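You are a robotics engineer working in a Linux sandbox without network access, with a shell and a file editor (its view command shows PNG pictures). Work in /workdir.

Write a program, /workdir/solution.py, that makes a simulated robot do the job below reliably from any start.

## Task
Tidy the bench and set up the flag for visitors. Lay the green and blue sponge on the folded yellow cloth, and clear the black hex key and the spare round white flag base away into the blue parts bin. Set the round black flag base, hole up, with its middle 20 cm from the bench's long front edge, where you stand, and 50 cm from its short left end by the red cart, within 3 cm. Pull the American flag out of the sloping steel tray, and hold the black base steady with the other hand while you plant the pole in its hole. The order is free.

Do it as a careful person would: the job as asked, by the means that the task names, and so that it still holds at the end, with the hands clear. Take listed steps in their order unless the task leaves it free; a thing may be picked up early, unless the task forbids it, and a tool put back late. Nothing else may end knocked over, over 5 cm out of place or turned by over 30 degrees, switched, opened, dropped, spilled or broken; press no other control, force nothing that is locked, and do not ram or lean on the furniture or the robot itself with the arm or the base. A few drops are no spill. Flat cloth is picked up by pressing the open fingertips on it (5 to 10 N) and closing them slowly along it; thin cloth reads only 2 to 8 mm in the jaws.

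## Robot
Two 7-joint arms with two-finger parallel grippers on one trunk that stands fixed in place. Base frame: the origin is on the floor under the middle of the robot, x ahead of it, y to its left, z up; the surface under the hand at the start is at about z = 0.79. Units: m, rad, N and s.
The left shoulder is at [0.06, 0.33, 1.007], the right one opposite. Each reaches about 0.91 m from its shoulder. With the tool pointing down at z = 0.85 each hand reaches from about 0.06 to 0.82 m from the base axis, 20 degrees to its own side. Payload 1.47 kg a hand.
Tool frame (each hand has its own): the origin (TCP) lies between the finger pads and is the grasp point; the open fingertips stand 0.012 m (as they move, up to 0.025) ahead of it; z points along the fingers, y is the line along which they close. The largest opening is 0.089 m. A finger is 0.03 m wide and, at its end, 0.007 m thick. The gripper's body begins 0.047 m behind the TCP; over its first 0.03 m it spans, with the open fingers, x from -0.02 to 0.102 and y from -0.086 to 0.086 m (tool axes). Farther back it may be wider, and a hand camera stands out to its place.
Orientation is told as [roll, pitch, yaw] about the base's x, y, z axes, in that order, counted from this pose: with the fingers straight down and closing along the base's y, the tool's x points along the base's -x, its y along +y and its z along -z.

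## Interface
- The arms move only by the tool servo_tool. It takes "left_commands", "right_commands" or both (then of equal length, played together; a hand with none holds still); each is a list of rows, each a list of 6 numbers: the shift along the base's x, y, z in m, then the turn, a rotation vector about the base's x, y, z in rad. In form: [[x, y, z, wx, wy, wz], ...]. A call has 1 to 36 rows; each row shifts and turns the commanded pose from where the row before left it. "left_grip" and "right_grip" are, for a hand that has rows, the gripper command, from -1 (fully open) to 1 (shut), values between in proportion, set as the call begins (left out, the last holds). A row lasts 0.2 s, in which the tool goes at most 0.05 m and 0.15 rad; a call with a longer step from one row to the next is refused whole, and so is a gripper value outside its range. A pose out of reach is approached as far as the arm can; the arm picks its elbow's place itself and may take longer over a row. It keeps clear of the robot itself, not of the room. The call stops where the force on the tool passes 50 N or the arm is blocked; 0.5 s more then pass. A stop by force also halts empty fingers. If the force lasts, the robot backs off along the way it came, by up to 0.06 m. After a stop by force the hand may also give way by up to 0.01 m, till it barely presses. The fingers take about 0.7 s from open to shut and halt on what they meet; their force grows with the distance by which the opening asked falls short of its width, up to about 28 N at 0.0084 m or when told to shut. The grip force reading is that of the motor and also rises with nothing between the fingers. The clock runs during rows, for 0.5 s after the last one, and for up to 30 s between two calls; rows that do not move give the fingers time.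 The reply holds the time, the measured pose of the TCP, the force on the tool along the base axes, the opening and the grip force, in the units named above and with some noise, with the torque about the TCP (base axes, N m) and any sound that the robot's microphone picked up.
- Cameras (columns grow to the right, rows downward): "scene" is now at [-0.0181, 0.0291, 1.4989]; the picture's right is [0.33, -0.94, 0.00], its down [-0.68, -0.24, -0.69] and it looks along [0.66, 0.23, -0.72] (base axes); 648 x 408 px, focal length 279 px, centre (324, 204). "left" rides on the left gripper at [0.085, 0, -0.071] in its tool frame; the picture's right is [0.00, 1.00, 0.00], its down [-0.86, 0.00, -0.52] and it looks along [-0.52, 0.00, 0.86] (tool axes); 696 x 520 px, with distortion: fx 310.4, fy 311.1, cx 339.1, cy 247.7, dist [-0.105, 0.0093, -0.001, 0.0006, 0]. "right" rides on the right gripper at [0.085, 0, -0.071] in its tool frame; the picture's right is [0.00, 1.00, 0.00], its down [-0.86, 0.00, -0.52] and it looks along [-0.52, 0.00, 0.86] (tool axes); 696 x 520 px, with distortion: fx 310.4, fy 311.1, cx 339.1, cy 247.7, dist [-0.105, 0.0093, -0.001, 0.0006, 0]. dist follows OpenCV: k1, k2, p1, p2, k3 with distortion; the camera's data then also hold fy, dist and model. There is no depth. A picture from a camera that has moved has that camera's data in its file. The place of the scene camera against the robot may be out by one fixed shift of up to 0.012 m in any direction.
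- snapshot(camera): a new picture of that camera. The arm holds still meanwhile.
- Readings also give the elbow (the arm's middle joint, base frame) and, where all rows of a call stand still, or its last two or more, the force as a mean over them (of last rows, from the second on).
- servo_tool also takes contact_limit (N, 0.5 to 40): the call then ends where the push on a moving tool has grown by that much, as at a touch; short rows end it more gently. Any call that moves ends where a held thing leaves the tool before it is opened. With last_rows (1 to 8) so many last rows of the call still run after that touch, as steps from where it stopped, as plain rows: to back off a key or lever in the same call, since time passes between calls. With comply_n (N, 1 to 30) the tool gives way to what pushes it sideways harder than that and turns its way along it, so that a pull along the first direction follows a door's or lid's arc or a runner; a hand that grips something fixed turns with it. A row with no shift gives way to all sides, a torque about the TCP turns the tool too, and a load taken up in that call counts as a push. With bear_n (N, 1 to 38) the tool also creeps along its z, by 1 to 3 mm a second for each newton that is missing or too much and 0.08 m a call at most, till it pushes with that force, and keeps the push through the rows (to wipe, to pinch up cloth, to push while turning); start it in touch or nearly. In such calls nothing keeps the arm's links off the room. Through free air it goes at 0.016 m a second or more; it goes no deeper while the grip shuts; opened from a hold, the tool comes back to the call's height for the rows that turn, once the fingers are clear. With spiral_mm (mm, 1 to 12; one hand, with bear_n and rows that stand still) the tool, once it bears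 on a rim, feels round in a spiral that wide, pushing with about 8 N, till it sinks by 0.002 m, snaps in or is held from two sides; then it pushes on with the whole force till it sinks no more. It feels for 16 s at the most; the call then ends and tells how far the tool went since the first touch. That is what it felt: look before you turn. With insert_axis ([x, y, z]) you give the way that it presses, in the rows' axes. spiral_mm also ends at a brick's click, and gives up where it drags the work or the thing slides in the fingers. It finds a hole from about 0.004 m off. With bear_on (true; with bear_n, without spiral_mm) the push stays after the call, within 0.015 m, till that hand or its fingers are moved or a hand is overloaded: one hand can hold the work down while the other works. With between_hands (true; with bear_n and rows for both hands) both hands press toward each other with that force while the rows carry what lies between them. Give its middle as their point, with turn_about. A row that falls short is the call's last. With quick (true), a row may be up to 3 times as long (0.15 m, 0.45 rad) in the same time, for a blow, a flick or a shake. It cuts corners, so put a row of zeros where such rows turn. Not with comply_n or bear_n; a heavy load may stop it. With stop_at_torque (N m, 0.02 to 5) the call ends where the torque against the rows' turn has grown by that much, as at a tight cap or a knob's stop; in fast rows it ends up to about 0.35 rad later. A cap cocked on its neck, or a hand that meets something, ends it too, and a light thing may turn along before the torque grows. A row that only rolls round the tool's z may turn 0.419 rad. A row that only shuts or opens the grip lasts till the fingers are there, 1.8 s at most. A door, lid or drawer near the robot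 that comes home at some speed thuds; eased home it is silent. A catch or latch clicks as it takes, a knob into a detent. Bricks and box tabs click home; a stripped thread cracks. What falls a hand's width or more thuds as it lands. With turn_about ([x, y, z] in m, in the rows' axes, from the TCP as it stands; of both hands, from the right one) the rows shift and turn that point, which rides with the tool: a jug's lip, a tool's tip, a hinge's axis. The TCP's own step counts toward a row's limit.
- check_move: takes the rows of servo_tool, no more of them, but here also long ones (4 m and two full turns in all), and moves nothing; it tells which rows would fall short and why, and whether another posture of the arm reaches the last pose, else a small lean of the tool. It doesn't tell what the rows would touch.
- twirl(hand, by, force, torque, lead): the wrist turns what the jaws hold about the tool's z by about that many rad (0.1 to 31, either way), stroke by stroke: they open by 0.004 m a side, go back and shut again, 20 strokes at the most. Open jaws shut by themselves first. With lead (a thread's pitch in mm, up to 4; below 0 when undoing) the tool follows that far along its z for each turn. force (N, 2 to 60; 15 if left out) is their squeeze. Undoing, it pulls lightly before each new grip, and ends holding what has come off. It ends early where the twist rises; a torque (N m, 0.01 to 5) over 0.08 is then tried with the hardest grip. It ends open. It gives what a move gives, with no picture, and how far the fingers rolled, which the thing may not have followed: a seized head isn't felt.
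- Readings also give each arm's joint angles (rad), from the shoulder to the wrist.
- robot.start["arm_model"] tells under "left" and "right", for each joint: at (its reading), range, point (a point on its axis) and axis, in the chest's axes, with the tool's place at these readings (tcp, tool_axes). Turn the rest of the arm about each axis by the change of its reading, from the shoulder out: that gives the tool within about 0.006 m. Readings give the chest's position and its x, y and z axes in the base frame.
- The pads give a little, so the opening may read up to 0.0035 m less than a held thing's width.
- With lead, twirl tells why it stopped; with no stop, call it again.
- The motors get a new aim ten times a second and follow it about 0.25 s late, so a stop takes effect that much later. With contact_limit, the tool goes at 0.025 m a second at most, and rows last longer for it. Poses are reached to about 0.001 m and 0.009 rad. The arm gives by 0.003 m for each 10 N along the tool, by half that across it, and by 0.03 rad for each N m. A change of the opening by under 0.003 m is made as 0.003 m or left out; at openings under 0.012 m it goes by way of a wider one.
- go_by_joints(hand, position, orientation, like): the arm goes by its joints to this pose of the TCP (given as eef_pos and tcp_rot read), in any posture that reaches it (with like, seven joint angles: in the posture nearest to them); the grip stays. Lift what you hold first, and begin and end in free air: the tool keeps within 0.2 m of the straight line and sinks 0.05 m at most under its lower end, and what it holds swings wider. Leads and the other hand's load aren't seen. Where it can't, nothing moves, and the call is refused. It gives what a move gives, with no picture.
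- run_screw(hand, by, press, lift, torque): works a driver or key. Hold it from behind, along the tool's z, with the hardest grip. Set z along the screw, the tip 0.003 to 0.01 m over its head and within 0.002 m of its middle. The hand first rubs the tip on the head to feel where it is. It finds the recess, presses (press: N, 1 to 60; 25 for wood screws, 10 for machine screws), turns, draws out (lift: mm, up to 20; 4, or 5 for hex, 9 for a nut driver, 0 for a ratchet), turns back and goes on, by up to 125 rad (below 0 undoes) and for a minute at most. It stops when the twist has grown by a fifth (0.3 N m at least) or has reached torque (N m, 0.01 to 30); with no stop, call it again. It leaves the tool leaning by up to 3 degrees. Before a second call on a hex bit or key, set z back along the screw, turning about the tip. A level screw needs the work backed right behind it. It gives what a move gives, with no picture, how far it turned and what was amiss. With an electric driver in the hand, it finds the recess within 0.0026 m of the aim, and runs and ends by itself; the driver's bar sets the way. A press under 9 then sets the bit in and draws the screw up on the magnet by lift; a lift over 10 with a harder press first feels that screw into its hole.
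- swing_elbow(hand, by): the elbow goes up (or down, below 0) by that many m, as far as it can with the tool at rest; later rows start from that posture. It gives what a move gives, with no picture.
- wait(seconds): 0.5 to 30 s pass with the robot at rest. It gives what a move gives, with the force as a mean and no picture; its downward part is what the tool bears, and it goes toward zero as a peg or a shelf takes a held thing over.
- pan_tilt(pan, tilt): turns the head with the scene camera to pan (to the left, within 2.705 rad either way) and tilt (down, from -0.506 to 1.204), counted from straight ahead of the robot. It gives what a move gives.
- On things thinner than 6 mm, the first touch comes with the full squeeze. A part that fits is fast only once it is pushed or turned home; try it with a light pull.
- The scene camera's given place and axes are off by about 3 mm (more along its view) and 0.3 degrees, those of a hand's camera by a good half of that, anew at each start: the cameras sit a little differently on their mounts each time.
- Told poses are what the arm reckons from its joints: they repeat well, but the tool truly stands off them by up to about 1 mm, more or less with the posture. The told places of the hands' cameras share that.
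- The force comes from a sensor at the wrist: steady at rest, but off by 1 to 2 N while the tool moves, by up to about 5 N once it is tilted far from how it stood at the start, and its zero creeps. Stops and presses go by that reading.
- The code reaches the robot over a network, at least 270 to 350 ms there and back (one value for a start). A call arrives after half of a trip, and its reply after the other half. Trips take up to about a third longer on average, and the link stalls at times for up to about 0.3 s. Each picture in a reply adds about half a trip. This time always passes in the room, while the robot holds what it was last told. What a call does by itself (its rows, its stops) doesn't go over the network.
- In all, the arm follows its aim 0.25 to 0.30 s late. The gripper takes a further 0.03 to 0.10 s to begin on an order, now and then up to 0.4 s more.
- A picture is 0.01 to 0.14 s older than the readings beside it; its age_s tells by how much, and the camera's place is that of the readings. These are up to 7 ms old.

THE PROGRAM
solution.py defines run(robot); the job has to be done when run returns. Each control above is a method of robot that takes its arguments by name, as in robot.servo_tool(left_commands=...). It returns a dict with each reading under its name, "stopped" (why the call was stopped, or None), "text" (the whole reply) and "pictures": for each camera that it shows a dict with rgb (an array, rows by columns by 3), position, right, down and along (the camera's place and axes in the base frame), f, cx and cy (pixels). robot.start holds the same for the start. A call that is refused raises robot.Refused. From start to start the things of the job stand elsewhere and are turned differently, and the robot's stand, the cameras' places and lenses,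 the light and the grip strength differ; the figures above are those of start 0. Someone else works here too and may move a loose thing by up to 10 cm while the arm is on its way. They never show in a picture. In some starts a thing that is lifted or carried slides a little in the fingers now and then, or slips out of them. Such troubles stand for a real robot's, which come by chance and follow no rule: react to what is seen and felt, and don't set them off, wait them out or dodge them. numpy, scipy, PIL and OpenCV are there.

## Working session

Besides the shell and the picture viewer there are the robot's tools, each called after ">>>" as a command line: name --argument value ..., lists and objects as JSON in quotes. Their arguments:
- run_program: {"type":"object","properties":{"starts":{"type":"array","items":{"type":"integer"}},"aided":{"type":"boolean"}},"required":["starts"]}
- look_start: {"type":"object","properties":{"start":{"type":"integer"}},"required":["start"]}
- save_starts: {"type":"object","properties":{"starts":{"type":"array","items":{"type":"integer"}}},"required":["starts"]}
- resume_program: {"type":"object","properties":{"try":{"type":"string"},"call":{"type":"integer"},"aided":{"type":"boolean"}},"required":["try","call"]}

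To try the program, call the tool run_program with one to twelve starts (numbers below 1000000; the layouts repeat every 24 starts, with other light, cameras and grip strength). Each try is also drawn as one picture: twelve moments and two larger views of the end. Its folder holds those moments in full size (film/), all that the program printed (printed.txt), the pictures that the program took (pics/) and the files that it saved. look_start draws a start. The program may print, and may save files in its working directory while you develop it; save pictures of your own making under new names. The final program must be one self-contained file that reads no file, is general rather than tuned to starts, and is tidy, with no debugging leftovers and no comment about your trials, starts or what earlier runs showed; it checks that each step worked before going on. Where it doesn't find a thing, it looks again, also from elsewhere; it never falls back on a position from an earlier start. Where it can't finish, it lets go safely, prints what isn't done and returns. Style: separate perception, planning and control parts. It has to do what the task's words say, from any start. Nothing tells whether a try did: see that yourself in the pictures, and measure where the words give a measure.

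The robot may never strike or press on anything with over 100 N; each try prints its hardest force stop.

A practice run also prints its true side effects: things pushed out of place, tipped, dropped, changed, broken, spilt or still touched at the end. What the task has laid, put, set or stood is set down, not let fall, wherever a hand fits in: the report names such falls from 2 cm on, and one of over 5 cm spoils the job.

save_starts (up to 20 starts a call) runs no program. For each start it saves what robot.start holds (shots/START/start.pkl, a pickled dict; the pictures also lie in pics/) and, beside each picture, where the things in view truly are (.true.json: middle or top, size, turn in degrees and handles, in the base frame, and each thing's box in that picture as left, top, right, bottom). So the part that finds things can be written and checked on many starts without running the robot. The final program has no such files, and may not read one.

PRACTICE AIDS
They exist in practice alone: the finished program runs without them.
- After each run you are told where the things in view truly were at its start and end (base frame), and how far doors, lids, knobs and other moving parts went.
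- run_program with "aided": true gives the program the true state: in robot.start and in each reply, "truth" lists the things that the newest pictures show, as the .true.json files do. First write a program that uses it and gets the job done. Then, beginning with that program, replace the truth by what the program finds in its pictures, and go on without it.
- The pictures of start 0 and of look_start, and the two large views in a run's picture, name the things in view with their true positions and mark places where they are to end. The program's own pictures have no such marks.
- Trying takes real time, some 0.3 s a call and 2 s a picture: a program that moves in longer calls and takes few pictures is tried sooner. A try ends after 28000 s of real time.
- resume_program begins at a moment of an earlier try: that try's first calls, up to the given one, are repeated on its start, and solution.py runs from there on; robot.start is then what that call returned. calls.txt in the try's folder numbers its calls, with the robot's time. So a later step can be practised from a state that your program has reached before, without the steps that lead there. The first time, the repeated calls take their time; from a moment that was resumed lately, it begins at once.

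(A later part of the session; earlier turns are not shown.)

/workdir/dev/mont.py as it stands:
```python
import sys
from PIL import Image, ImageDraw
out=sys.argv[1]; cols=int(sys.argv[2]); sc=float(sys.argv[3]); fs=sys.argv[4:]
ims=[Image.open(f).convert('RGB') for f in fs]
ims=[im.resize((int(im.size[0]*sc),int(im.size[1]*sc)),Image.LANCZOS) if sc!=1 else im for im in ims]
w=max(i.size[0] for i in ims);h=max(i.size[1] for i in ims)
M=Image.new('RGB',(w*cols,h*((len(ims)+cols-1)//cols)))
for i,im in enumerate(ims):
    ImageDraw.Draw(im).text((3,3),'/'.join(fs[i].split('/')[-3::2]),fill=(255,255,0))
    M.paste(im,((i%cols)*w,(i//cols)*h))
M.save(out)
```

```bash
cd /workdir; sed -n 420,830p src/p5_job.py
```

```text
        hand, room, spots = Hand(jaws_for("flag").meet), self.room("left", ("flag",), True), []
        for spot, cost in super().free_spots(name):
            if np.cos(spot.yaw - self.scene.bench.yaw) > -0.1:
                grasps = self.stances("left", hand, room, lifting_options(Pole.lying(spot), for_planting=True))
                spots.append((spot, cost + (grasps[0].cost if grasps else 10)))
        return spots

    def check_setting(self, side, hold, target, home):
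        if hold.name != "flag":
            super().check_setting(side, hold, target, home)

    def close_view(self, side):
        """A view for the pole, which stands in front of everything but the camera's own hand."""
        return self.balanced(View(self.body.picture(side), self.body.own_hand(side), gains=self.gains[side]))

    def find_pole(self, outlooks, guess, reach, lean):
        """A standing pole near the guess, from two views at least half a radian apart; None if there is none."""
        planes = []
        for hand, bearing in outlooks:
            side = self.aim(guess.at(0.09), [hand], [bearing], (54, 45, 62), 0.27)
            plane = side and sight_pole(self.close_view(side), guess, (0.035, 0.15), reach, lean)
            if plane is None:
                continue
            for earlier in reversed(planes):
                if abs(earlier[:3] @ plane[:3]) < 0.88:
                    return pole_in([earlier, plane], guess)
            planes.append(plane)
        return None

    def flag_outlooks(self, sights):
        """Points to look at, each with its bearings: all over the bench till stripes are seen, then those."""
        for spot in (GOAL_ON_BENCH, *LOOKOUTS):
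            if not sights:
                yield self.scene.bench.to_base((*spot, 0)), ALL_ROUND
        for bearing in (-0.9, 0.9, -1.9, 1.9, 0.0, np.pi, -1.4, 1.4):
            if sights:
                yield find_stripes(sights[-3:]), [bearing]

    def search_flag(self):
        """Finds the fallen flag. Till then the arms keep above the height to which it may lean."""
        scene, known, sights = self.scene, self.scene.flag_solids, []
        scene.flag_solids = known + [scene.bench.to_base(LOW_OVER_BENCH)]
        try:
            for target, bearings in self.flag_outlooks(sights):
                side = self.aim(target, self.free_hands(), bearings, (12, 25, -5), 0.43)
                sight = side and FlagSight(self.view(side), scene.bench)
                dev_log("stripes", bearings[:1], side, sight and sight.stripes)  #DEV
                if sight and sight.stripes is not None:
                    sights.append(sight)
                    pole = find_fallen_flag(sights[-3:])
                    if pole:
                        known, self.flag_left_tray = pole.parts(), True
                        return pole
            raise Mishap("the flag was not found")
        finally:
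            scene.flag_solids = known

    def plan_planting(self, held, axes, near=None):
        """A stance for each hand at the base, clear of one another, for a pole held so in a hand with these axes."""
        place, arm = self.scene.places.get("black", Place(self.scene.goal())), self.body.arms["right"]
        hand, room = Hand(2 * POLE_RADIUS, held.spheres()[5:]), self.room("right", ("black", "flag"), True)
        plans = []
        for steadying in self.stances("right", Hand(BASE_OPENING), room, steadying_options(place), thorough=True):
            if plans and steadying.cost > min(plan[0] for plan in plans):
                break
            right = whole_arm(arm, Hand(2 * BOSS_RADIUS), steadying.working_joints, steadying.point, steadying.axes)
            plantings = self.stances("left", hand, Room(self.scene.solids(("black", "flag")), right),
                                     planting_options(held, axes, place, steadying.target, room), near=near)
            plans += [(steadying.cost + planting.cost, steadying, planting) for planting in plantings[:1]]
        if not plans:
            raise Mishap("the hands can't both get at the base")
        return min(plans, key=lambda plan: plan[0])[1:]

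    def pole_grasp(self, pole, options, opening):
        """The grasp on a pole from which the left arm best gets on to planting it; None if it reaches none."""
        _, planting = self.plan_planting(pole.into(options[0].point, options[0].axes), options[0].axes)
        grasps = self.stances("left", Hand(opening), self.room("left", ("flag",), True), options, near=planting.joints)
        return grasps[0] if grasps else None

    def approach_pole(self, side, pole, grasp, opening, span):
        """Brings a hand near the pole and looks at a span of it. Tells where the pole is, and the corrected grasp."""
        dev_plan("pole", side, grasp)  #DEV
        self.go_to(side, grasp, opening)
        plane = sight_pole(self.close_view(side), pole, span, 0.012, 0.08)
        if plane is None:
            self.failed.append(grasp)
            raise Mishap("the pole is not where it seemed to be")
        seen, distance = pole_in([plane], pole), (grasp.point - pole.tip) @ pole.axis
        return seen, replace(grasp, point=grasp.point + seen.at(distance) - pole.at(distance))

    def pull_flag(self, pole):
        """Pulls the flag out of the tray along its pole, and takes it out from over the tray."""
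        body, grasp = self.body, self.pole_grasp(pole, pole_options(pole), POLE_OPENING)
        if grasp is None:
            raise Mishap("the flag is out of reach")
        dev_pole("in tray", pole)  #DEV
        pole, grasp = self.approach_pole("left", pole, grasp, POLE_OPENING, (0.04, 0.14))
        if body.glide("left", grasp.point, step=0.004, limit=3):
            body.grip("left", 0.0)
            if body.grips("left") and body.width("left") < jaws_for("flag").widest:
                body.holds["left"] = pole.into(*body.pose("left"))
                if body.shift("left", pole.axis * 0.06, step=0.004, limit=12):
                    self.scene.flag_solids, self.flag_left_tray = [], True
                    body.shift("left", -0.13 * heading(self.scene.bench.yaw), step=0.015)
                    return
        self.failed.append(grasp)
        body.let_go("left", POLE_OPENING)
        body.shift("left", grasp.back, step=0.01)
        raise Mishap("the pole could not be pulled out")

    def lift_flag(self, side, pole, grasp):
        """Picks the fallen flag up; one that leans steeply is drawn out along its pole."""
        body = self.body
        pole, grasp = self.approach_pole(side, pole, grasp, jaws_for("flag").meet, (0.005, 0.12))
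        if not (self.descend(side, "flag", grasp) and self.close_on(side, "flag", grasp)):
            self.failed.append(grasp)
            body.glide(side, grasp.point + grasp.back)
            raise Mishap("the pole could not be picked up")
        body.holds[side], self.scene.flag_solids = pole.into(*body.pose(side)), []
        body.shift(side, 0.05 * (pole.axis if pole.axis[2] > 0.4 else UP), step=0.004, limit=10)

    def recover_flag(self, pole):
        """Picks the fallen flag up. Where the left hand can't take it as it needs it, it is moved first."""
        opening = jaws_for("flag").meet
        grasp = self.pole_grasp(pole, lifting_options(pole, for_planting=True), opening)
        if grasp:
            self.lift_flag("left", pole, grasp)
            return self.rise("left")
        side, grasp = self.best_hand("flag", opening, lifting_options(pole, for_planting=False))
        if side:
            self.lift_flag(side, pole, grasp)
            return self.lay_flag_down()
        if not self.drag("flag", flag_drag_options(pole, self.scene.bench, self.room("left", ("flag",), True))):
            raise Mishap("no hand can get at the flag")

    def fetch_flag(self):
        """Goes for the flag: in the tray as long as it may be there, else on the bench."""
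        pole = not self.flag_left_tray and self.find_pole(TOWARD_TRAY, self.scene.upright_in_tray(), 0.09, 0.25)
        if pole:
            self.scene.flag_solids = pole.parts()
            self.pull_flag(pole)
        else:
            self.recover_flag(self.search_flag())

    def held_pole(self):
        return self.body.holds["left"].out_of(*self.body.pose("left"))

    def measure_pole(self, reach, lean, with_end):
        """Corrects how the pole lies in the left hand, from a view of each hand's camera."""
        guess, views = self.held_pole(), [self.close_view(side) for side in SIDES]
        planes = [sight_pole(view, guess, (0.004, 0.07), reach, lean) for view in views]
        pole = None if any(plane is None for plane in planes) else pole_in(planes, guess)
        if pole and with_end:
            pole = with_tip(views[1], pole)
        held = pole and pole.into(*self.body.pose("left"))
        dev_pole("held", pole or guess)  #DEV
        if not held or not sits_well(held):
            raise Skew("the pole does not sit in the hand as it should")
        self.body.holds["left"] = held
        if np.linalg.norm(pole.tip - guess.tip) > 0.015:
            raise Mishap("the pole has shifted in the hand")

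    def measure_swing(self):
        """Looks from the side for a pole that isn't in the left hand as it was taken."""
        point, axes = self.body.pose("left")
        across = np.arctan2(axes[1, 2], axes[0, 2]) + np.pi / 2
        for bearing in across + np.array([0.0, 0.4, -0.4, 0.8]):
            if self.aim(point - UP * 0.04, ["right"], [bearing], (62, 54, 72), 0.28, alone=False):
                pole = find_swung_pole(self.close_view("right"), self.held_pole(), point, axes)
                if pole:
                    dev_pole("swung", pole)  #DEV
                    self.body.holds["left"] = pole.into(point, axes)
                    return

    def steady_base(self, steadying):
        """Takes hold of the base, and on the way measures the pole that hovers over it."""
        body = self.body
        body.grip("right", BASE_OPENING)
        self.travel("right", steadying.joints)
        place = self.scene.places["black"]
        if self.check_place("right", "black", steadying) is None:
            raise Mishap("the black base has moved")
        self.scene.places["black"] = place
        self.move_tip(place.point + UP * (BOSS_HEIGHT + HOVER), step=0.015)
        self.measure_pole(0.03, 0.35, with_end=True)
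        if body.glide("right", steadying.point, step=0.004, limit=4):
            body.grip("right", 0.0)
            if 0.012 < body.width("right") < 0.03:
                return
        self.failed.append(steadying)
        raise Mishap("the black base could not be held")

    def sight_mouth(self, planting):
        """Draws the pole back, or tips it, till the left camera has the base in view. Tells where the hole opens."""
        place = expected = self.scene.places["black"]
        views = [self.close_view("right")]
        for slant in (SLANT, SLANT / 2):
            self.body.glide("left", *base_outlook(planting, place, slant), step=0.015)
            view = self.scene.masked("black", self.view("left"))
            dev_log("base in sight", view.sees(place.to_base(ring(DISC_RADIUS, 0, 24))))  #DEV
            if view.sees(place.to_base(ring(DISC_RADIUS, 0, 24))) > 0.2 + 0.3 * (slant == SLANT):
                views.append(view)
                break
        for reach in (0.014, 0.004):
            place = replace(place, point=nearest_in([sight_base(view, place, reach) for view in views], place.point))
        dev_seen(self, "black", place)  #DEV
        if place.distance(expected) > 0.015:
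            raise Mishap("the black base is not where it was held")
        return place.point + UP * BOSS_HEIGHT

    def move_tip(self, point, **how):
        """Brings the pole's tip to a point, with the pole upright."""
        held, axes = self.body.holds["left"], self.body.pose("left")[1]
        axes = align(axes @ held.axis, UP) @ axes
        return self.body.glide("left", point - axes @ held.tip, axes, **how)

    def track_pole(self):
        """Follows the pole with the right camera, since a tap may turn it a little between the pads."""
        guess, (point, axes) = self.held_pole(), self.body.pose("left")
        plane = sight_pole(self.close_view("right"), guess, (0.004, 0.07), 0.008, 0.08)
        if plane is not None:
            pads = plane_through(guess.tip, guess.tip + guess.axis, guess.tip + axes[:, 2])
            self.body.holds["left"] = pole_in([pads, plane], guess).into(point, axes)

    def feel_for_hole(self, mouth):
        """Taps the rim on both sides of the hole's likely place, so that the pole can't pass beside the boss,
        then round that place till the pole goes in. Tells the height of the rim; None if it failed."""
        guess, rim, doubt = HoleGuess(), mouth[2], 0.008
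        aside = 0.004 * unit(self.body.pose("right")[1][:2, 2])
        for probe in [aside, -aside] + [None] * 7:
            self.move_tip(np.r_[mouth[:2] + (guess.best() if probe is None else probe), rim + doubt], step=0.002)
            self.body.shift("left", -UP * (2 * doubt + 0.003), step=0.001, limit=2)
            tip = self.held_pole().tip
            dev_log("tap", (tip - mouth) * 1e3)  #DEV
            if tip[2] < rim - doubt:
                return rim if probe is None else None
            guess.rule_out((tip - mouth)[:2])
            rim, doubt = tip[2], 0.003
            self.body.shift("left", UP * doubt)
            self.track_pole()
        return None

    def insert(self, planting):
        """Lines the pole up over the hole by both cameras, and pushes it home."""
        for _ in range(3):
            mouth = self.sight_mouth(planting)
            self.move_tip(mouth + UP * HOVER, step=0.015)
            if not self.move_tip(mouth + UP * 0.011, step=0.004, limit=3):
                break
            self.measure_pole(0.008, 0.12, with_end=False)
            rim = self.feel_for_hole(mouth)
            if rim is not None:
                home = not self.body.shift("left", -UP * HOLE_DEPTH, step=0.0015, limit=5)
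                dev_log("depth", rim - self.held_pole().tip[2], home)  #DEV
                if home and rim - self.held_pole().tip[2] > 0.6 * HOLE_DEPTH:
                    return
            self.raise_pole(planting)
        self.failed.append(planting)
        raise Mishap("the pole did not go into the hole")

    def raise_pole(self, planting):
        rise = (planting.point + planting.back - self.body.pose("left")[0])[2]
        self.body.shift("left", UP * max(rise, 0), step=0.005)

    def leave_base(self, steadying):
        self.body.grip("right", BASE_OPENING)
        self.body.shift("right", steadying.back * (0.4, 0.4, 0.15), step=0.005)
        self.body.glide("right", steadying.point + steadying.back, step=0.015)

    def plant(self):
        """Plants the held flag in the base and lets go of both. Tells how the pole was left."""
        body = self.body
        steadying, planting = self.plan_planting(body.holds["left"], body.pose("left")[1], body.joints("left"))
        dev_plan("steady", "right", steadying)  #DEV
        dev_plan("plant", "left", planting)  #DEV
        self.park("right")
        self.travel("left", planting.joints)
        try:
            self.steady_base(steadying)
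            self.insert(planting)
            pole = self.held_pole()
            body.let_go("left", POLE_OPENING)
            body.shift("left", planting.back * (0.6, 0.6, 0.35), step=0.008)
            body.glide("left", planting.point + planting.back, step=0.015)
            self.scene.flag_solids = pole.parts()
            return pole
        finally:
            if body.holds["left"]:
                self.raise_pole(planting)
            if body.pose("right")[0][2] < steadying.point[2] + 0.06:
                self.leave_base(steadying)

    def flag_stands(self, pole):
        """Whether the pole, with the hands away from it, still stands as it was left."""
        seen = self.find_pole(TOWARD_BASE, pole, 0.02, 0.15)
        dev_pole("standing", seen or pole)  #DEV
        return seen is not None and np.linalg.norm(seen.tip - pole.tip) < 0.015 and seen.axis[2] > 0.985

    def lay_flag_down(self):
        for side, hold in self.body.holds.items():
            if isinstance(hold, Pole):
                self.body.holds[side] = as_lying(hold)
        self.clear_hands()

    def try_planting(self):
        """Plants the held flag, and tells whether it stands. One that sits badly in the hand is laid down instead."""
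        try:
            return self.flag_stands(self.plant())
        except Skew as skew:
            print(f"With the flag: {skew}.")
            self.skews += 1
            self.measure_swing()
            if self.skews % 3 == 0 or not sits_well(self.body.holds["left"]):
                self.lay_flag_down()
            return False

    def set_up_flag(self):
        """Plants the flag. One that has fallen, or was laid down, is taken up from the bench."""
        self.bring("black")
        for _ in range(10):
            try:
                if self.body.holds["left"] is None:
                    self.fetch_flag()
                if self.body.holds["left"]:
                    self.bring("black")
                    if self.try_planting():
                        return
            except Mishap as mishap:
                print(f"With the flag: {mishap}.")
                self.clear_hands()
        raise Mishap("too many tries failed")


class Job(Planter):
    """The whole job, and what is left undone of it."""

    def __init__(self, robot):
        super().__init__(robot)
        self.undone = dict.fromkeys(TASKS, "it was not begun")

    def attempt(self, names):
        """Does those of these tasks that are still to do; a failed one doesn't stop the others."""
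        for name in filter(self.undone.__contains__, names):
            try:
                self.set_up_flag() if name == "flag" else self.bring(name)
                del self.undone[name]
            except Exception as trouble:
                dev_trace(trouble)  #DEV
                self.undone[name] = str(trouble)
                self.make_safe()

    def give_up_loads(self):
        """The last resort: lowers what is still held till it meets something, and lets go."""
        for side in SIDES:
            point = self.body.pose(side)[0]
            if self.body.holds[side] and on_top(self.scene.bench, point, 0.03):
                self.body.shift(side, UP * (BENCH_Z - point[2]), step=0.004, limit=3)
                self.body.let_go(side, self.body.width(side) + 0.025)
                self.rise(side)

    def make_safe(self):
        """Frees the hands and takes them away from the bench, as far as that can be done."""
        for step in (self.lay_flag_down, self.give_up_loads, lambda: self.park("right"), lambda: self.park("left")):
            try:
                step()
            except Exception as trouble:
                dev_trace(trouble)  #DEV
                print(f"In clearing the hands: {trouble}.")

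    def inspect(self):
        """Looks at the cloth and the bin once more; what is no longer there is to be done again."""
        for name in ("sponge", "white"):
            side = name not in self.undone and self.aim(self.scene.places[name].point, SIDES)
            if side:
                view = self.view(side)
                self.review_supports(view)
                if self.scene.is_gone(name, view) or not self.scene.is_home(name):
                    del self.scene.places[name]
                    self.undone[name] = "it did not stay in its place"

    def work(self):
        self.survey()
        try:
            self.attempt(("sponge", "key", "black", "key", "white", "sponge", "key", "black", "flag"))
            self.inspect()
            self.attempt(("sponge", "white"))
        finally:
            self.make_safe()


def run(robot):
    job = Job(robot)
    try:
        job.work()
    except Exception as trouble:
        dev_trace(trouble)  #DEV
        print(f"Stopped: {trouble}.")
    for name, why in job.undone.items():
        print(f"Not done: {TASKS[name]} ({why}).")
    if not job.undone:
        print("The bench is tidy and the flag stands.")
```

```bash
cd /workdir; cat dev/build.py dev/devlog.py dev/exp15.py dev/lg.sh dev/sum.py dev/ed.py dev/show.py; cat dev/exp12.py
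```

```text
import sys,glob,re
final='final' in sys.argv
parts=[open(f).read().rstrip('\n')+'\n' for f in sorted(glob.glob('/workdir/src/p*.py'))]
if final:
    s='\n\n'.join(parts); s=''.join(l for l in s.splitlines(True) if not l.rstrip().endswith('#DEV'))
else:
    s='\n\n'.join(parts[:1]+[open('/workdir/dev/devlog.py').read()]+parts[1:])
    for a in sys.argv[1:]:
        if a.endswith('.py'): s+='\n\n'+open(a).read()
compile(s,'solution.py','exec'); open('/workdir/solution.py','w').write(s); print(len(s.splitlines()),'lines')
import time as _time, pickle as _pickle
np.set_printoptions(precision=4, suppress=True, linewidth=220)
DEV = {"n": 0, "truth": {}, "t0": _time.process_time(), "pics": 0, "bench_y": None}
import builtins as _b, os as _os, sys as _sys
_LOG = _sys.stdout if _os.environ.get("DEVOUT") or _os.getcwd() == "/workdir" and __name__ == "solution" else open("log.txt", "w", buffering=1)
def dev_log(*a):
    _b.print(f"[{DEV['n']:3d}]", *a, file=_LOG)
def print(*a):
    _b.print(*a)
    if _LOG is not _sys.stdout: dev_log("PRINT", *a)
def dev_truth(reply):
    tr = reply.get("truth") if hasattr(reply, "get") else None
    if not tr: return
    things = tr["things"] if isinstance(tr, dict) and "things" in tr else tr
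    if isinstance(things, dict): things = [t for v in things.values() for t in (v["things"] if isinstance(v, dict) else v)]
    for t in things:
        if not isinstance(t, dict): continue
        n = {'folded cleaning cloth': 'cloth', 'parts bin': 'bin', 'hex key': 'key', 'pin block': 'block', 'small american flag': 'flag', "black stand's hole": 'hole'}.get(t["name"], t["name"])
        if n == 'flag desk stand': DEV["truth"].setdefault('_stands', []).append(t); DEV["truth"]['_stands'] = DEV["truth"]['_stands'][-2:]
        DEV["truth"][n] = t
def dev_call(body, control, args, reply):
    DEV["n"] += 1
    dev_truth(reply)
    if control == "snapshot":
        cam = args["camera"]
        _pickle.dump({"readings": {k: v for k, v in body.readings.items() if k not in ("pictures", "text")}, "truth": reply.get("truth"), "holds": {s: h and dict(h.__dict__, place=getattr(h, 'place', None) and h.place.__dict__) for s, h in body.holds.items()}}, open(f"state_{DEV['n']:03d}.pkl", "wb"))
        dev_log("   snap", cam); return
    side = args.get("hand") or ("left" if "left_commands" in args else "right")
    extra = {k: (round(v, 2) if isinstance(v, float) else v) for k, v in args.items() if k not in ("hand", "position", "orientation", "like", "left_commands", "right_commands")}
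    sound = [l for l in reply["text"].split("\n") if "sound" in l.lower() or "heard" in l.lower() or "spiral" in l.lower() or "felt" in l.lower()]
    dev_log("  ", control[:5], side[0], extra or "", "p", body.reading(side, "eef_pos"), "w", body.width(side), "gf", body.reading(side, "grip_force"), "F", body.reading(side, "ft_force"), "t", reply["time"], "cpu", round(_time.process_time() - DEV["t0"]), ("STOP " + str(reply["stopped"])) if reply["stopped"] else "", sound or "")
def dev_seen(job, name, place):
    if not DEV["truth"]: dev_truth(job.start)
    if place is None: return dev_log("seen", name, None)
    T = DEV["truth"]; t = T.get(name); e = ""
    if name in ("white", "black") and T.get('_stands'):
        t = min(T['_stands'], key=lambda t: np.linalg.norm(np.array(t["centre"][:2]) - place.point[:2]))
    if t and "centre" in t:
        c = np.array(t["centre"][:2])
        if name == "key" and "yaw" in t: c = c + .0155 * heading(np.radians(t['yaw'] - 90))[:2] - .001 * heading(np.radians(t['yaw']))[:2]
        e = f"err {np.round((place.point[:2] - c) * 1e3, 1)} tyaw {t.get('yaw')} tilt {t.get('tilt')}"
    dev_log("seen", name, place.point, f"yaw {np.degrees(place.yaw):.0f} q {place.quality:.2f}", place.form, e)
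def dev_bench(job):
    dev_log("bench", job.scene.bench.point, round(np.degrees(job.scene.bench.yaw), 2), "goal", job.scene.goal())
def dev_plan(name, side, st, relay=False):
    z = st.axes[:, 2]
    dev_log("PLAN", name, side, "relay" if relay else "", "cost", round(float(st.cost), 2), st.point, "z", np.round(z, 2), "x", np.round(st.axes[:, 0], 2), "back", st.back, "q", np.round(st.joints, 2))
def dev_resume(robot, cls, start_no):
    """A job object for a resumed try: the arm model and the scene come from the saved start."""
    class Fake:
        Refused = robot.Refused
        start = _pickle.load(open(f"/workdir/shots/{start_no}/start.pkl", "rb"))
    job = cls(Fake()); pictures = [Fake.start["pictures"][s] for s in SIDES]
    job.scene = Scene(job.bench_from(dict(zip(SIDES, pictures))))
    job.notice(FINDERS, [job.view(s, p) for s, p in zip(SIDES, pictures)])
    job.body.robot = robot; job.body.call("wait", seconds=0.5)
    return job
def dev_pole(what, pole):
    t = DEV["truth"].get("flag")
    dev_log("pole", what, pole.tip, pole.axis, "centre", pole.at(0.139), "truth", t and (t["centre"], t.get("tilt")), DEV["truth"].get("hole", {}).get("top"))
def dev_trace(trouble):
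    import traceback
    if not isinstance(trouble, Mishap): print("CRASH", traceback.format_exc())
def run(robot):
    """Practice: the flag is let go over the tray."""
    import json
    args = json.load(open("/workdir/dev/exp_args.json"))
    job = dev_resume(robot, Job, args["start"]); sc, body = job.scene, job.body
    sc.places.pop("key", None); sc.places.pop("white", None)
    sc.places["sponge"] = Place(sc.places["cloth"].point + UP * CLOTH[2], 0.0, 1.0, SPONGE)
    sc.places["black"] = Place(sc.goal())
    job.undone = {"flag": "no"}
    if "pull" in args:
        body.shift("left", unit(TRAY_NORMAL) * args["pull"], step=0.004)
        if args["out"]: body.shift("left", np.array([-args["out"], 0, 0]), step=0.015)
        body.grip("left", 0.03); body.call("wait", seconds=1.0)
        body.shift("left", np.array([-0.1, 0, 0.03]))
    if args.get("look"):
        sc.flag_solids = [sc.bench.to_base(box((0.3, 0.8), (-0.3, 0.2), (0.0, 0.28)))]
        for bearing in (-0.9, 0.0, 0.9):
            side = job.aim(sc.bench.to_base((0.5, -0.12, 0.12)), ["left"], [bearing], (25, 12, 40), 0.4)
            if side: job.view(side); dev_log("TRUTH", DEV["truth"].get("flag"))
    else:
        job.flag_left_tray = True; sc.flag_solids = []
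        job.attempt(("flag",)); job.make_safe(); print(job.undone)
#!/bin/bash
# short log of a run folder (default: newest)
d=${1:-$(ls -d /workdir/runs/* | tail -1)}; [ -d "$d" ] || d=$(ls -d /workdir/runs/$1* | tail -1)
grep -vE "^\[ *[0-9]+\] +(servo|go_by|snap|wait)|^\[  0\] seen|route" $d/log.txt | sed -E 's/ x \[[^]]*\] back \[[^]]*\]//' | cut -c1-${2:-190}
# condensed log: sum.py RUN [starts...] [-v]
import sys,glob,re,os
v='-v' in sys.argv; a=[x for x in sys.argv[1:] if x!='-v']
for d in sorted(glob.glob(f'/workdir/runs/{int(a[0]):03d}_*'),key=lambda d:int(d.split('start')[-1])):
    s=d.split('start')[-1]
    if a[1:] and s not in a[1:]: continue
    f=d+'/log.txt' if os.path.exists(d+'/log.txt') else d+'/printed.txt'
    print('=====',s); taps=0; out=[]
    for l in open(f):
        l=l.rstrip(); n=l[:5]
        if ' tap ' in l: taps+=1
        elif 'PLAN' in l:
            m=re.search(r'PLAN (.*?) (left|right) (relay)? ?cost (\S+)',l); out.append(f'{n}{m[1]}/{m[2][0]}{"R" if m[3] else ""} {m[4]}')
        elif 'STOP' in l:
            if 'changed by as much' not in l: out.append('\n  !!'+l[:30]+l[l.index('STOP'):][:150]+'\n')
            elif v: out.append(n+'touch')
        elif 'seen' in l and 'pole' not in l:
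            m=re.search(r'seen (\w+) .*err \[ *(\S+) +(\S+) *\]',l)
            if l.endswith('None') and 'q' not in l: out.append(n+'no '+l.split('seen ')[1].split()[0])
            elif m and max(abs(float(m[2])),abs(float(m[3])))>7: out.append(f'{n}ERR {m[1]} {m[2]} {m[3]}')
        elif 'rate' in l:
            r=l.split()[-1]
            if r=='None' or float(r)<0.75: out.append(n+l[6:26])
        elif 'REFUSED' in l: out.append(n+'refused')
        elif 'PRINT' in l or not l.startswith('['): out.append('\n  !!'+l[:200]+'\n')
        elif 'set down' in l: out.append('dn '+l.split()[-1])
        elif 'depth' in l: out.append(f'taps {taps} depth {float(l.split()[-2])*1e3:.0f}'); taps=0
        elif "['" in l and 'thud' in l: out.append('\n  !!'+n+l[l.index("['"):]+'\n')
    print('; '.join(out))
P1,P2,P3,P4,P5=['/workdir/src/'+n for n in ('p1_shapes.py','p2_perception.py','p3_planning.py','p4_control.py','p5_job.py')]
def sub(p,a,b):
    s=open(p).read(); assert s.count(a)==1,(p,s.count(a),a); open(p,'w').write(s.replace(a,b))
def between(p,a,b,new):
    s=open(p).read(); assert s.count(a)==1,(p,s.count(a),a); i=s.index(a); j=s.index(b,i+1) if b else len(s); open(p,'w').write(s[:i]+new+s[j:])
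# montage of a run's pictures by call number: show.py RUN scale cols n1 n2 ...
import sys,glob,re,subprocess
run=glob.glob(f'/workdir/runs/{int(sys.argv[1]):03d}_*')
run=[r for r in run if len(run)==1 or r.endswith('start'+sys.argv[2])][0]; args=sys.argv[3:] if len(glob.glob(f'/workdir/runs/{int(sys.argv[1]):03d}_*'))>1 else sys.argv[2:]
states=sorted(glob.glob(f'{run}/state_*.pkl')); pics=[p for p in sorted(glob.glob(f'{run}/pics/*.png'),key=lambda p:int(p.split('/')[-1].split('_')[0])) if not p.split('/')[-1].startswith('000')]
pics=pics[len(pics)-len(states):]; m={int(re.findall(r'(\d+)\.pkl',s)[0]):p for s,p in zip(states,pics)}
fs=[m[int(n)] for n in args[2:]]; print(fs)
subprocess.run(['python3','/workdir/dev/mont.py','/tmp/m.png',args[1],args[0]]+fs)
def run(robot):
    """Drop practice: lets the flag fall at given spots, and recovers it each time."""
    import json
    args = json.load(open("/workdir/dev/exp_args.json"))
    job = dev_resume(robot, Job, args["start"]); sc, body = job.scene, job.body
    sc.places.pop("key", None); sc.places.pop("white", None)
    sc.places["sponge"] = Place(sc.places["cloth"].point + UP * CLOTH[2], 0.0, 1.0, SPONGE)
    sc.places["black"] = Place(sc.goal())
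    job.undone = {"flag": "no"}
    if args.get("fallen"): job.flag_left_tray = True; sc.flag_solids = []
    drops, plant = list(args["drops"]), job.plant
    def dropping():
        if drops:
            x, y, z, bearing = drops.pop(0); t = sc.bench.to_base((x, y, z))
            st = job.stances("left", body.hand("left"), job.room("left", alone=True), [Stance(t, tool_axes(bearing + d, SLANT), np.zeros(3), abs(d)) for d in (0, -.3, .3, -.6, .6, -1, 1)], near=body.joints("left"))
            job.park("right")
            if st: job.travel("left", st[0].joints)
            dev_log("DROP", x, y, z, bearing, bool(st))
            body.grip("left", 0.03)
        return plant()
    job.plant = dropping
    for _ in range(args.get("rounds", 2)): job.attempt(("flag",))
    job.make_safe(); print(job.undone)
```

```bash
cd /workdir; cat dev/fake.py dev/replay.py dev/mc2.py; ls runs | tail -30; ls runs/049_start107 runs/049_start107/pics | head -40
```

```text
# plans from the start pictures only, no robot
import sys,pickle,time,json
sys.path.insert(0,'/workdir'); import solution as S; from solution import *
class R:
    class Refused(Exception): pass
def job_for(s):
    r=R(); r.start=pickle.load(open(f'/workdir/shots/{s}/start.pkl','rb'))
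    S.DEV['truth'].clear()
    for c in ('left','right'): dev_truth({'truth':json.load(open(f'/workdir/shots/{s}/pics/000_{c}.true.json'))})
    j=Planter(r); j.park=lambda side:None; j.aim=lambda *a,**k:None; j.survey(); return j
if __name__=='__main__':
  for s in map(int,sys.argv[1:]):
    print('=====',s); t=time.time(); j=job_for(s)
    j.body.spheres=lambda side:whole_arm(j.body.arms[side],Hand(0.05),q:=parking_joints(j.body.arms[side]),*(x[0] for x in j.body.arms[side].pose(q)))
    for n in HOMES:
        t=time.time()
        if n not in j.scene.places: continue
        plan=j.plan_move(n,True)
        if not plan: print('NOPLAN',n); continue
        side,g,relay=plan; t1=time.time()-t; pl=j.scene.places.pop(n); hold=Hold(n,pl,g.point,g.axes); arm=j.body.arms[side]
        sts=j.settings(side,hold,j.free_spots(n) if relay else j.targets(n),g.working_joints); room=j.room(side); res='HIGH'; st=sts[0]
        for k,c in enumerate(distinct(sts)[:6]):
            r=low_route(arm,Hand(jaws_for(n,pl).squeeze+0.005,hold.spheres()),room,j.scene.bench,(g.point+g.back*0.012/0.11,g.axes),c,g.point[2])
            if r and can_follow(arm,room,g.working_joints,*r): res=f"{k} "+''.join('%x'%int(round(z*100)) for z in r[0][:,2]-g.point[2]); st=c; break
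        print('RES',n,side,'relay'*relay,f'{g.cost:.2f} {st.cost:.2f} z {g.axes[:,2].round(2)} y {g.axes[2,1]:.2f} spin {np.degrees(turn_between(g.axes,st.axes)[2]):.0f}',res,f'{t1:.1f} {time.time()-t-t1:.1f}s')
        j.scene.places[n]=replace(pl,point=st.target.point,yaw=st.target.yaw)
# rebuilds the views of a run from its pictures and states
import sys,pickle,glob,json,time,re
sys.path.insert(0,'/workdir'); sys.path.insert(0,'/workdir/dev'); import solution as S; from solution import *
from cam import loadd
from fake import job_for,R
def snaps(run):
    states=sorted(glob.glob(f'{run}/state_*.pkl')); pics=[p for p in sorted(glob.glob(f'{run}/pics/*.png')) if not p.split('/')[-1].startswith('000')]
    pics=pics[len(pics)-len(states):]
    return [(int(re.findall(r'(\d+)\.pkl',s)[0]),s,p) for s,p in zip(states,pics)]
def view_of(j,s,p):
    st=pickle.load(open(s,'rb')); j.body.readings=st['readings']; dev_truth(st)
    cam=p.split('_')[-1][:-4]; p0=p.rsplit('/',1)[0]+f'/000_{cam}.png'
    if getattr(j,'_p0',None)!=p0: j._p0=p0; j.gains[cam]=View(loadd(p0)).gains(in_front)
    return j.view(cam,loadd(p)),cam,st
if __name__=='__main__':
    run=sys.argv[1]; j=job_for(int(run.rstrip('/').split('start')[-1])%24); names=sys.argv[2].split(','); sel=set(map(int,sys.argv[3:]))
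    for n,s,p in snaps(run):
        if sel and n not in sel: continue
        v,cam,st=view_of(j,s,p); S.DEV['n']=n
        for name in names:
            k=j.scene.places.get(name); t=time.time()
            f=FINDERS[name].find(j.scene.masked(name,v),j.scene.bench,around(k.point,.17) if k else work_area(j.scene.bench),BENCH_Z); dev_seen(j,name,f)
            if k: j.scene.is_gone(name,v)
# things near the tray's overhang: is there a plan, and a low route out?
import sys,os; os.environ['DEVOUT']='1'
sys.path.insert(0,'/workdir/dev'); from fake import *
from builtins import print
S.dev_log=lambda *a:None
REG={'sponge':((0.40,0.62),(-0.52,-0.28)),'key':((0.38,0.52),(-0.48,-0.2)),'black':((0.38,0.48),(-0.5,-0.3)),'white':((0.36,0.46),(-0.33,-0.05))}
def parked(j):
    j.body.spheres=lambda side:whole_arm(j.body.arms[side],Hand(0.05),q:=parking_joints(j.body.arms[side]),*(x[0] for x in j.body.arms[side].pose(q)))
def route_of(j,n,plan):
    side,g,relay=plan; pl=j.scene.places.pop(n); hold=Hold(n,pl,g.point,g.axes); arm=j.body.arms[side]
    sts=j.settings(side,hold,j.free_spots(n) if relay else j.targets(n),g.working_joints); room=j.room(side); res='HIGH'
    for k,c in enumerate(distinct(sts)[:6]):
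        r=c.cost<sts[0].cost+1.5 and low_route(arm,Hand(jaws_for(n,pl).squeeze+0.005,hold.spheres()),room,j.scene.bench,(g.point+lift_of(g),g.axes),c,g.point[2])
        if r and can_follow(arm,j.room(side,('trunk',)),g.working_joints,*r): res='low'; break
    j.scene.places[n]=pl; return res
lift_of=getattr(S,'first_lift',lambda g:g.back*0.012/g.back[2])
if __name__=='__main__':
  n,count=sys.argv[1],int(sys.argv[2]); tot=[0,0,0]
  for s in map(int,sys.argv[3:]):
    j=job_for(s); rng=np.random.default_rng(s); parked(j)
    if n!='sponge': j.scene.places['sponge']=Place(j.scene.places['cloth'].point+UP*CLOTH[2],0,1,SPONGE)
    form={'sponge':SPONGE,'key':1}.get(n); k=0
    room=Room(j.scene.tray+j.scene.surrounds+j.scene.things((n,)),np.zeros((0,4)))
    while k<count:
        (x0,x1),(y0,y1)=REG[n]; p=Place(j.scene.bench.to_base((rng.uniform(x0,x1),rng.uniform(y0,y1),0)),rng.uniform(-np.pi,np.pi),1,form)
        if room.gaps(load_spheres(n,p)[None])[0]<0.005: continue
        k+=1; j.scene.places[n]=p; t=time.time(); plan=j.plan_move(n,True); t=time.time()-t
        if n=='sponge' and (not plan or plan[1].cost>4):
            t2=time.time(); sd,st=j.best_hand(n,0.0,sponge_drag_options(p,j.scene.bench,j.room('left',(n,),True)))
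            print('     DRAG',sd,st and (round(st.cost,1),st.axes[:,2].round(2),st.axes[:,0].round(2),st.target.round(2),j.room(sd,(n,),True).gaps(j.body.arms[sd].spheres(st.joints)[:,1:]-(0,0,0.02,0)).round(3)),round(time.time()-t2,1))
        r=plan and route_of(j,n,plan); tot[0 if not plan else 1 if r=='HIGH' else 2]+=1
        print(s,n,j.scene.bench.to_local(p.point)[:2].round(3),round(np.degrees(p.yaw)),'NONE' if not plan else f"{plan[0][0]}{'R'*plan[2]} {plan[1].cost:.1f} z {plan[1].axes[:,2].round(2)} xz {plan[1].axes[2,0]:.2f} yz {plan[1].axes[2,1]:.2f} back {plan[1].back[2]:.2f} {r}",f'{t:.1f}s',flush=True)
  print('none/high/low',tot)
038_start72
038_start73
038_start74
038_start75
038_start76
038_start77
038_start78
038_start79
038_start80
038_start81
038_start82
038_start83
039_start74
040_start74
041_start74
042_start74
043_start11
044_start100
044_start101
044_start102
044_start103
044_start105
044_start106
044_start107
044_start75
044_start80
044_start96
044_start97
044_start98
049_start107
runs/049_start107:
calls.txt
film
film.png
log.txt
pics
printed.txt
solution.py
state_007.pkl
state_009.pkl
state_011.pkl

runs/049_start107/pics:
144_left.json
144_left.png
146_left.json
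146_left.png
149_left.json
149_left.png
```

```bash
cd /workdir; python3 dev/mont.py /tmp/m.png 2 1 runs/049_start107/pics/144_left.png runs/049_start107/pics/146_left.png runs/049_start107/pics/149_left.png; cat runs/049_start107/log.txt | cut -c1-250 | tail -20; ls runs/044_start107/pics | tail -40 | tr '\n' ' '
```

```text
[  0] seen block [ 0.5784 -0.2578  0.79  ] yaw 1 q 0.86 None 
[  0] seen scale [ 0.7733 -0.2297  0.79  ] yaw 0 q 0.90 None 
[  0] seen sponge [ 0.5734 -0.1589  0.79  ] yaw 13 q 0.95 (0.089, 0.06, 0.032) 
[  0] seen white [0.6079 0.3297 0.79  ] yaw 0 q 0.91 None 
[  0] seen black [0.5602 0.0837 0.79  ] yaw 0 q 1.00 None 
[  0] seen key [0.6462 0.0257 0.79  ] yaw 299 q 0.96 1 
[  1]    wait r {'seconds': 0.5} p [ 0.3305 -0.5702  1.1572] w 0.018 gf 0.2 F [-0.1  0.1 -0.5] t 281.7 cpu 6  
[  2]    servo l  p [0.7188 0.2398 1.1112] w 0.0047 gf 25.6 F [ 0.7 -0.1 -1.2] t 285.9 cpu 6  
[  3]    servo l {'left_grip': 0.33} p [0.7188 0.2398 1.1115] w 0.0299 gf 0.0 F [ 0.9 -0.1 -1.2] t 287.8 cpu 6  
[  4]    wait r {'seconds': 1.0} p [ 0.3305 -0.5701  1.1572] w 0.018 gf 0.0 F [ 0.  -0.1 -0.5] t 289.8 cpu 6  
[  5]    servo l  p [0.6187 0.2404 1.1398] w 0.0299 gf 0.0 F [ 1.1 -0.1 -1.3] t 291.6 cpu 6  
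[  6]    go_by l  p [0.6468 0.5088 1.1592] w 0.0299 gf 0.1 F [ 0.1  0.1 -0.8] t 297.4 cpu 6  
[  7]    snap left
[  7] TRUTH {'name': 'small american flag', 'centre': [0.734, 0.312, 0.963], 'size': [0.008, 0.008, 0.278], 'yaw': -97.0, 'tilt': 93, 'foot_top_z': [0.951, 0.975]}
[  8]    go_by l  p [0.5778 0.3668 1.1587] w 0.0299 gf 0.0 F [ 0.1 -0.4 -0.5] t 300.5 cpu 6  
[  9]    snap left
[  9] TRUTH {'name': 'small american flag', 'centre': [0.734, 0.312, 0.963], 'size': [0.008, 0.008, 0.278], 'yaw': -97.0, 'tilt': 93, 'foot_top_z': [0.951, 0.975]}
[ 10]    go_by l  p [0.6467 0.2244 1.1583] w 0.0299 gf 0.1 F [ 0.5 -0.2 -0.6] t 307.8 cpu 6  
[ 11]    snap left
[ 11] TRUTH {'name': 'small american flag', 'centre': [0.734, 0.312, 0.963], 'size': [0.008, 0.008, 0.278], 'yaw': -97.0, 'tilt': 93, 'foot_top_z': [0.951, 0.975]}
221_left.json 221_left.png 224_left.json 224_left.png 234_right.json 234_right.png 237_left.json 237_left.png 239_left.json 239_left.png 249_left.json 249_left.png 253_right.json 253_right.png 256_left.json 256_left.png 258_left.json 258_left.png 260_left.json 260_left.png 270_right.json 270_right.png 273_left.json 273_left.png 275_left.json 275_left.png 285_left.json 285_left.png 288_right.json 288_right.png 292_left.json 292_left.png 294_left.json 294_left.png 296_left.json 296_left.png 307_left.json 307_left.png 310_right.json 310_right.png 
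```

View /tmp/m.png

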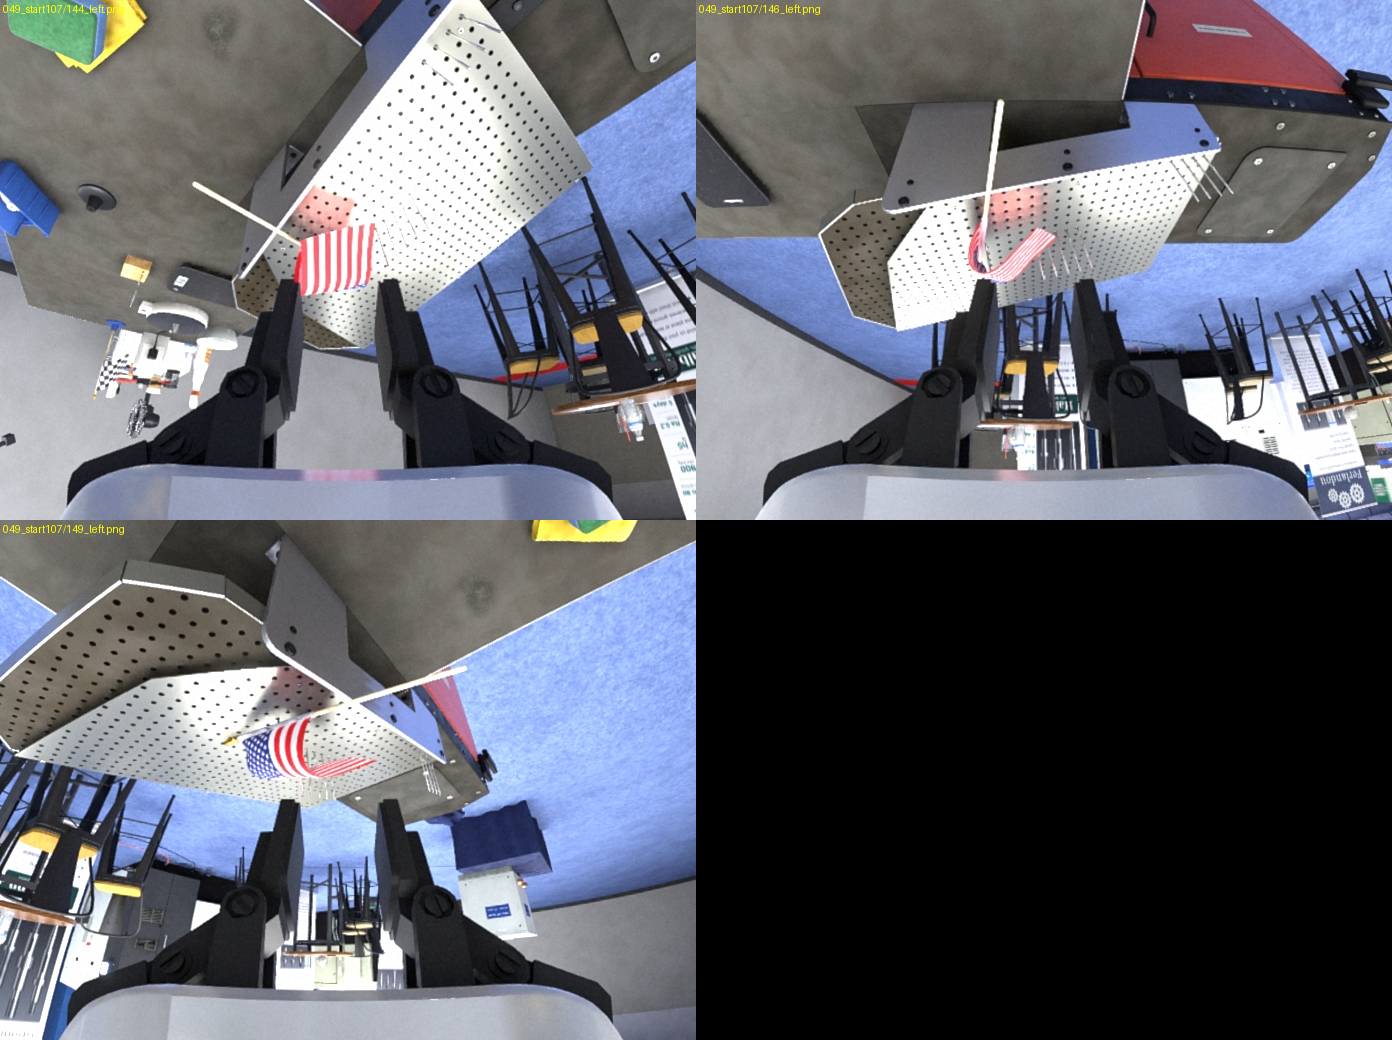

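```bash
cd /workdir; python3 dev/mont.py /tmp/m.png 2 1 runs/044_start107/pics/292_left.png runs/044_start107/pics/294_left.png runs/044_start107/pics/296_left.png runs/044_start107/pics/310_right.png; dev/lg.sh 044_start107 220 | sed -n '/pole in tray/,$p' | head -40
```

```text
[100] pole in tray [0.7279 0.1979 0.948 ] [-0.0089  0.2559  0.9667] centre [0.7266 0.2335 1.0824] truth ([0.728, 0.232, 1.081], 15) [0.465, -0.018, 0.797]
[100] PLAN pole left  cost 0.74 [0.719  0.2233 1.0523] z [ 0.72  0.02 -0.69] q [ 0.22 -0.04 -0.03  2.1  -0.5   0.31 -2.17]
[103] pole line rival 0.0 0.0609 0.61 seen 0.1 off 0.0003 slope -0.003
[107] PRINT With the flag: the left hand lost what it held.
[110] stripes [0.] left [0.6282 0.3738 0.82  ]
[110] fallen fit 1 0.0 [7]
[112] stripes [-0.9] left [0.6473 0.4066 0.82  ]
[112] fallen fit 2 2.66 [7, 9]
[112] pole fallen [0.6729 0.2381 0.7916] [0.0504 0.9986 0.0129] centre [0.6799 0.3769 0.7934] truth ([0.68, 0.379, 0.794], 90) [0.465, -0.018, 0.797]
[112] PLAN drag left  cost 0.64 [0.623  0.4408 0.8165] z [ 0.  0. -1.] q [-0.19  0.38 -0.    1.66  0.    1.1  -1.77]
[121] stripes [0.] right [0.6457 0.3625 0.82  ]
[121] fallen fit 1 0.0 [3]
[124] stripes [-0.9] left [0.6469 0.4053 0.82  ]
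[124] fallen fit 2 0.44 [3, 8]
[124] pole fallen [0.6721 0.2373 0.7784] [-0.1172  0.5018  0.857 ] centre [0.6558 0.3071 0.8975] truth ([0.68, 0.379, 0.794], 90) [0.465, -0.018, 0.797]
[126] stripes [0.9] left [0.6506 0.394  0.82  ]
[126] fallen fit 3 1.23 [3, 8, 7]
[126] pole fallen [0.6752 0.2395 0.7866] [-0.3075  0.5745  0.7585] centre [0.6325 0.3193 0.8921] truth ([0.68, 0.379, 0.794], 90) [0.465, -0.018, 0.797]
[128] stripes [-1.9] left [0.6629 0.4082 0.82  ]
[128] fallen fit 3 4.12 [8, 7, 9]
[128] pole fallen [0.6717 0.2387 0.7944] [0.0565 0.9984 0.0063] centre [0.6796 0.3775 0.7953] truth ([0.68, 0.379, 0.794], 90) [0.465, -0.018, 0.797]
[128] PLAN drag left  cost 0.96 [0.6231 0.4426 0.8195] z [ 0.    0.26 -0.97] q [-0.09  0.36 -0.02  1.71 -0.29  1.07 -1.54]
[138] stripes [0.] right [0.6434 0.3645 0.82  ]
[138] fallen fit 1 0.0 [3]
[141] stripes [-0.9] left [0.6496 0.4068 0.82  ]
[141] fallen fit 2 0.4 [3, 9]
[141] pole fallen [0.6718 0.2375 0.7811] [-0.1199  0.507   0.8536] centre [0.6552 0.3079 0.8998] truth ([0.68, 0.379, 0.794], 90) [0.465, -0.018, 0.797]
[143] stripes [0.9] left [0.6508 0.3945 0.82  ]
[143] fallen fit 3 1.17 [3, 9, 10]
[143] pole fallen [0.6743 0.2395 0.7882] [-0.3056  0.5779  0.7567] centre [0.6318 0.3198 0.8934] truth ([0.68, 0.379, 0.794], 90) [0.465, -0.018, 0.797]
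[145] stripes [-1.9] left [0.6606 0.4072 0.82  ]
[145] fallen fit 3 4.04 [9, 10, 9]
[145] pole fallen [0.6714 0.239  0.7946] [ 0.0587  0.9983 -0.    ] centre [0.6795 0.3777 0.7945] truth ([0.68, 0.379, 0.794], 90) [0.465, -0.018, 0.797]
[145] PLAN drag left  cost 1.03 [0.5933 0.4439 0.8165] z [ 0.  0. -1.] q [-0.21  0.28 -0.    1.8   0.    1.06 -1.78]
[155] stripes [0.] right [0.6448 0.3646 0.82  ]
[155] fallen fit 1 0.0 [3]
[158] stripes [-0.9] left [0.65   0.4068 0.82  ]
[158] fallen fit 2 0.42 [3, 10]
[158] pole fallen [0.6721 0.2347 0.7796] [-0.1211  0.5101  0.8516] centre [0.6552 0.3056 0.898 ] truth ([0.68, 0.379, 0.794], 90) [0.465, -0.018, 0.797]
[160] stripes [0.9] left [0.6506 0.3943 0.82  ]
```

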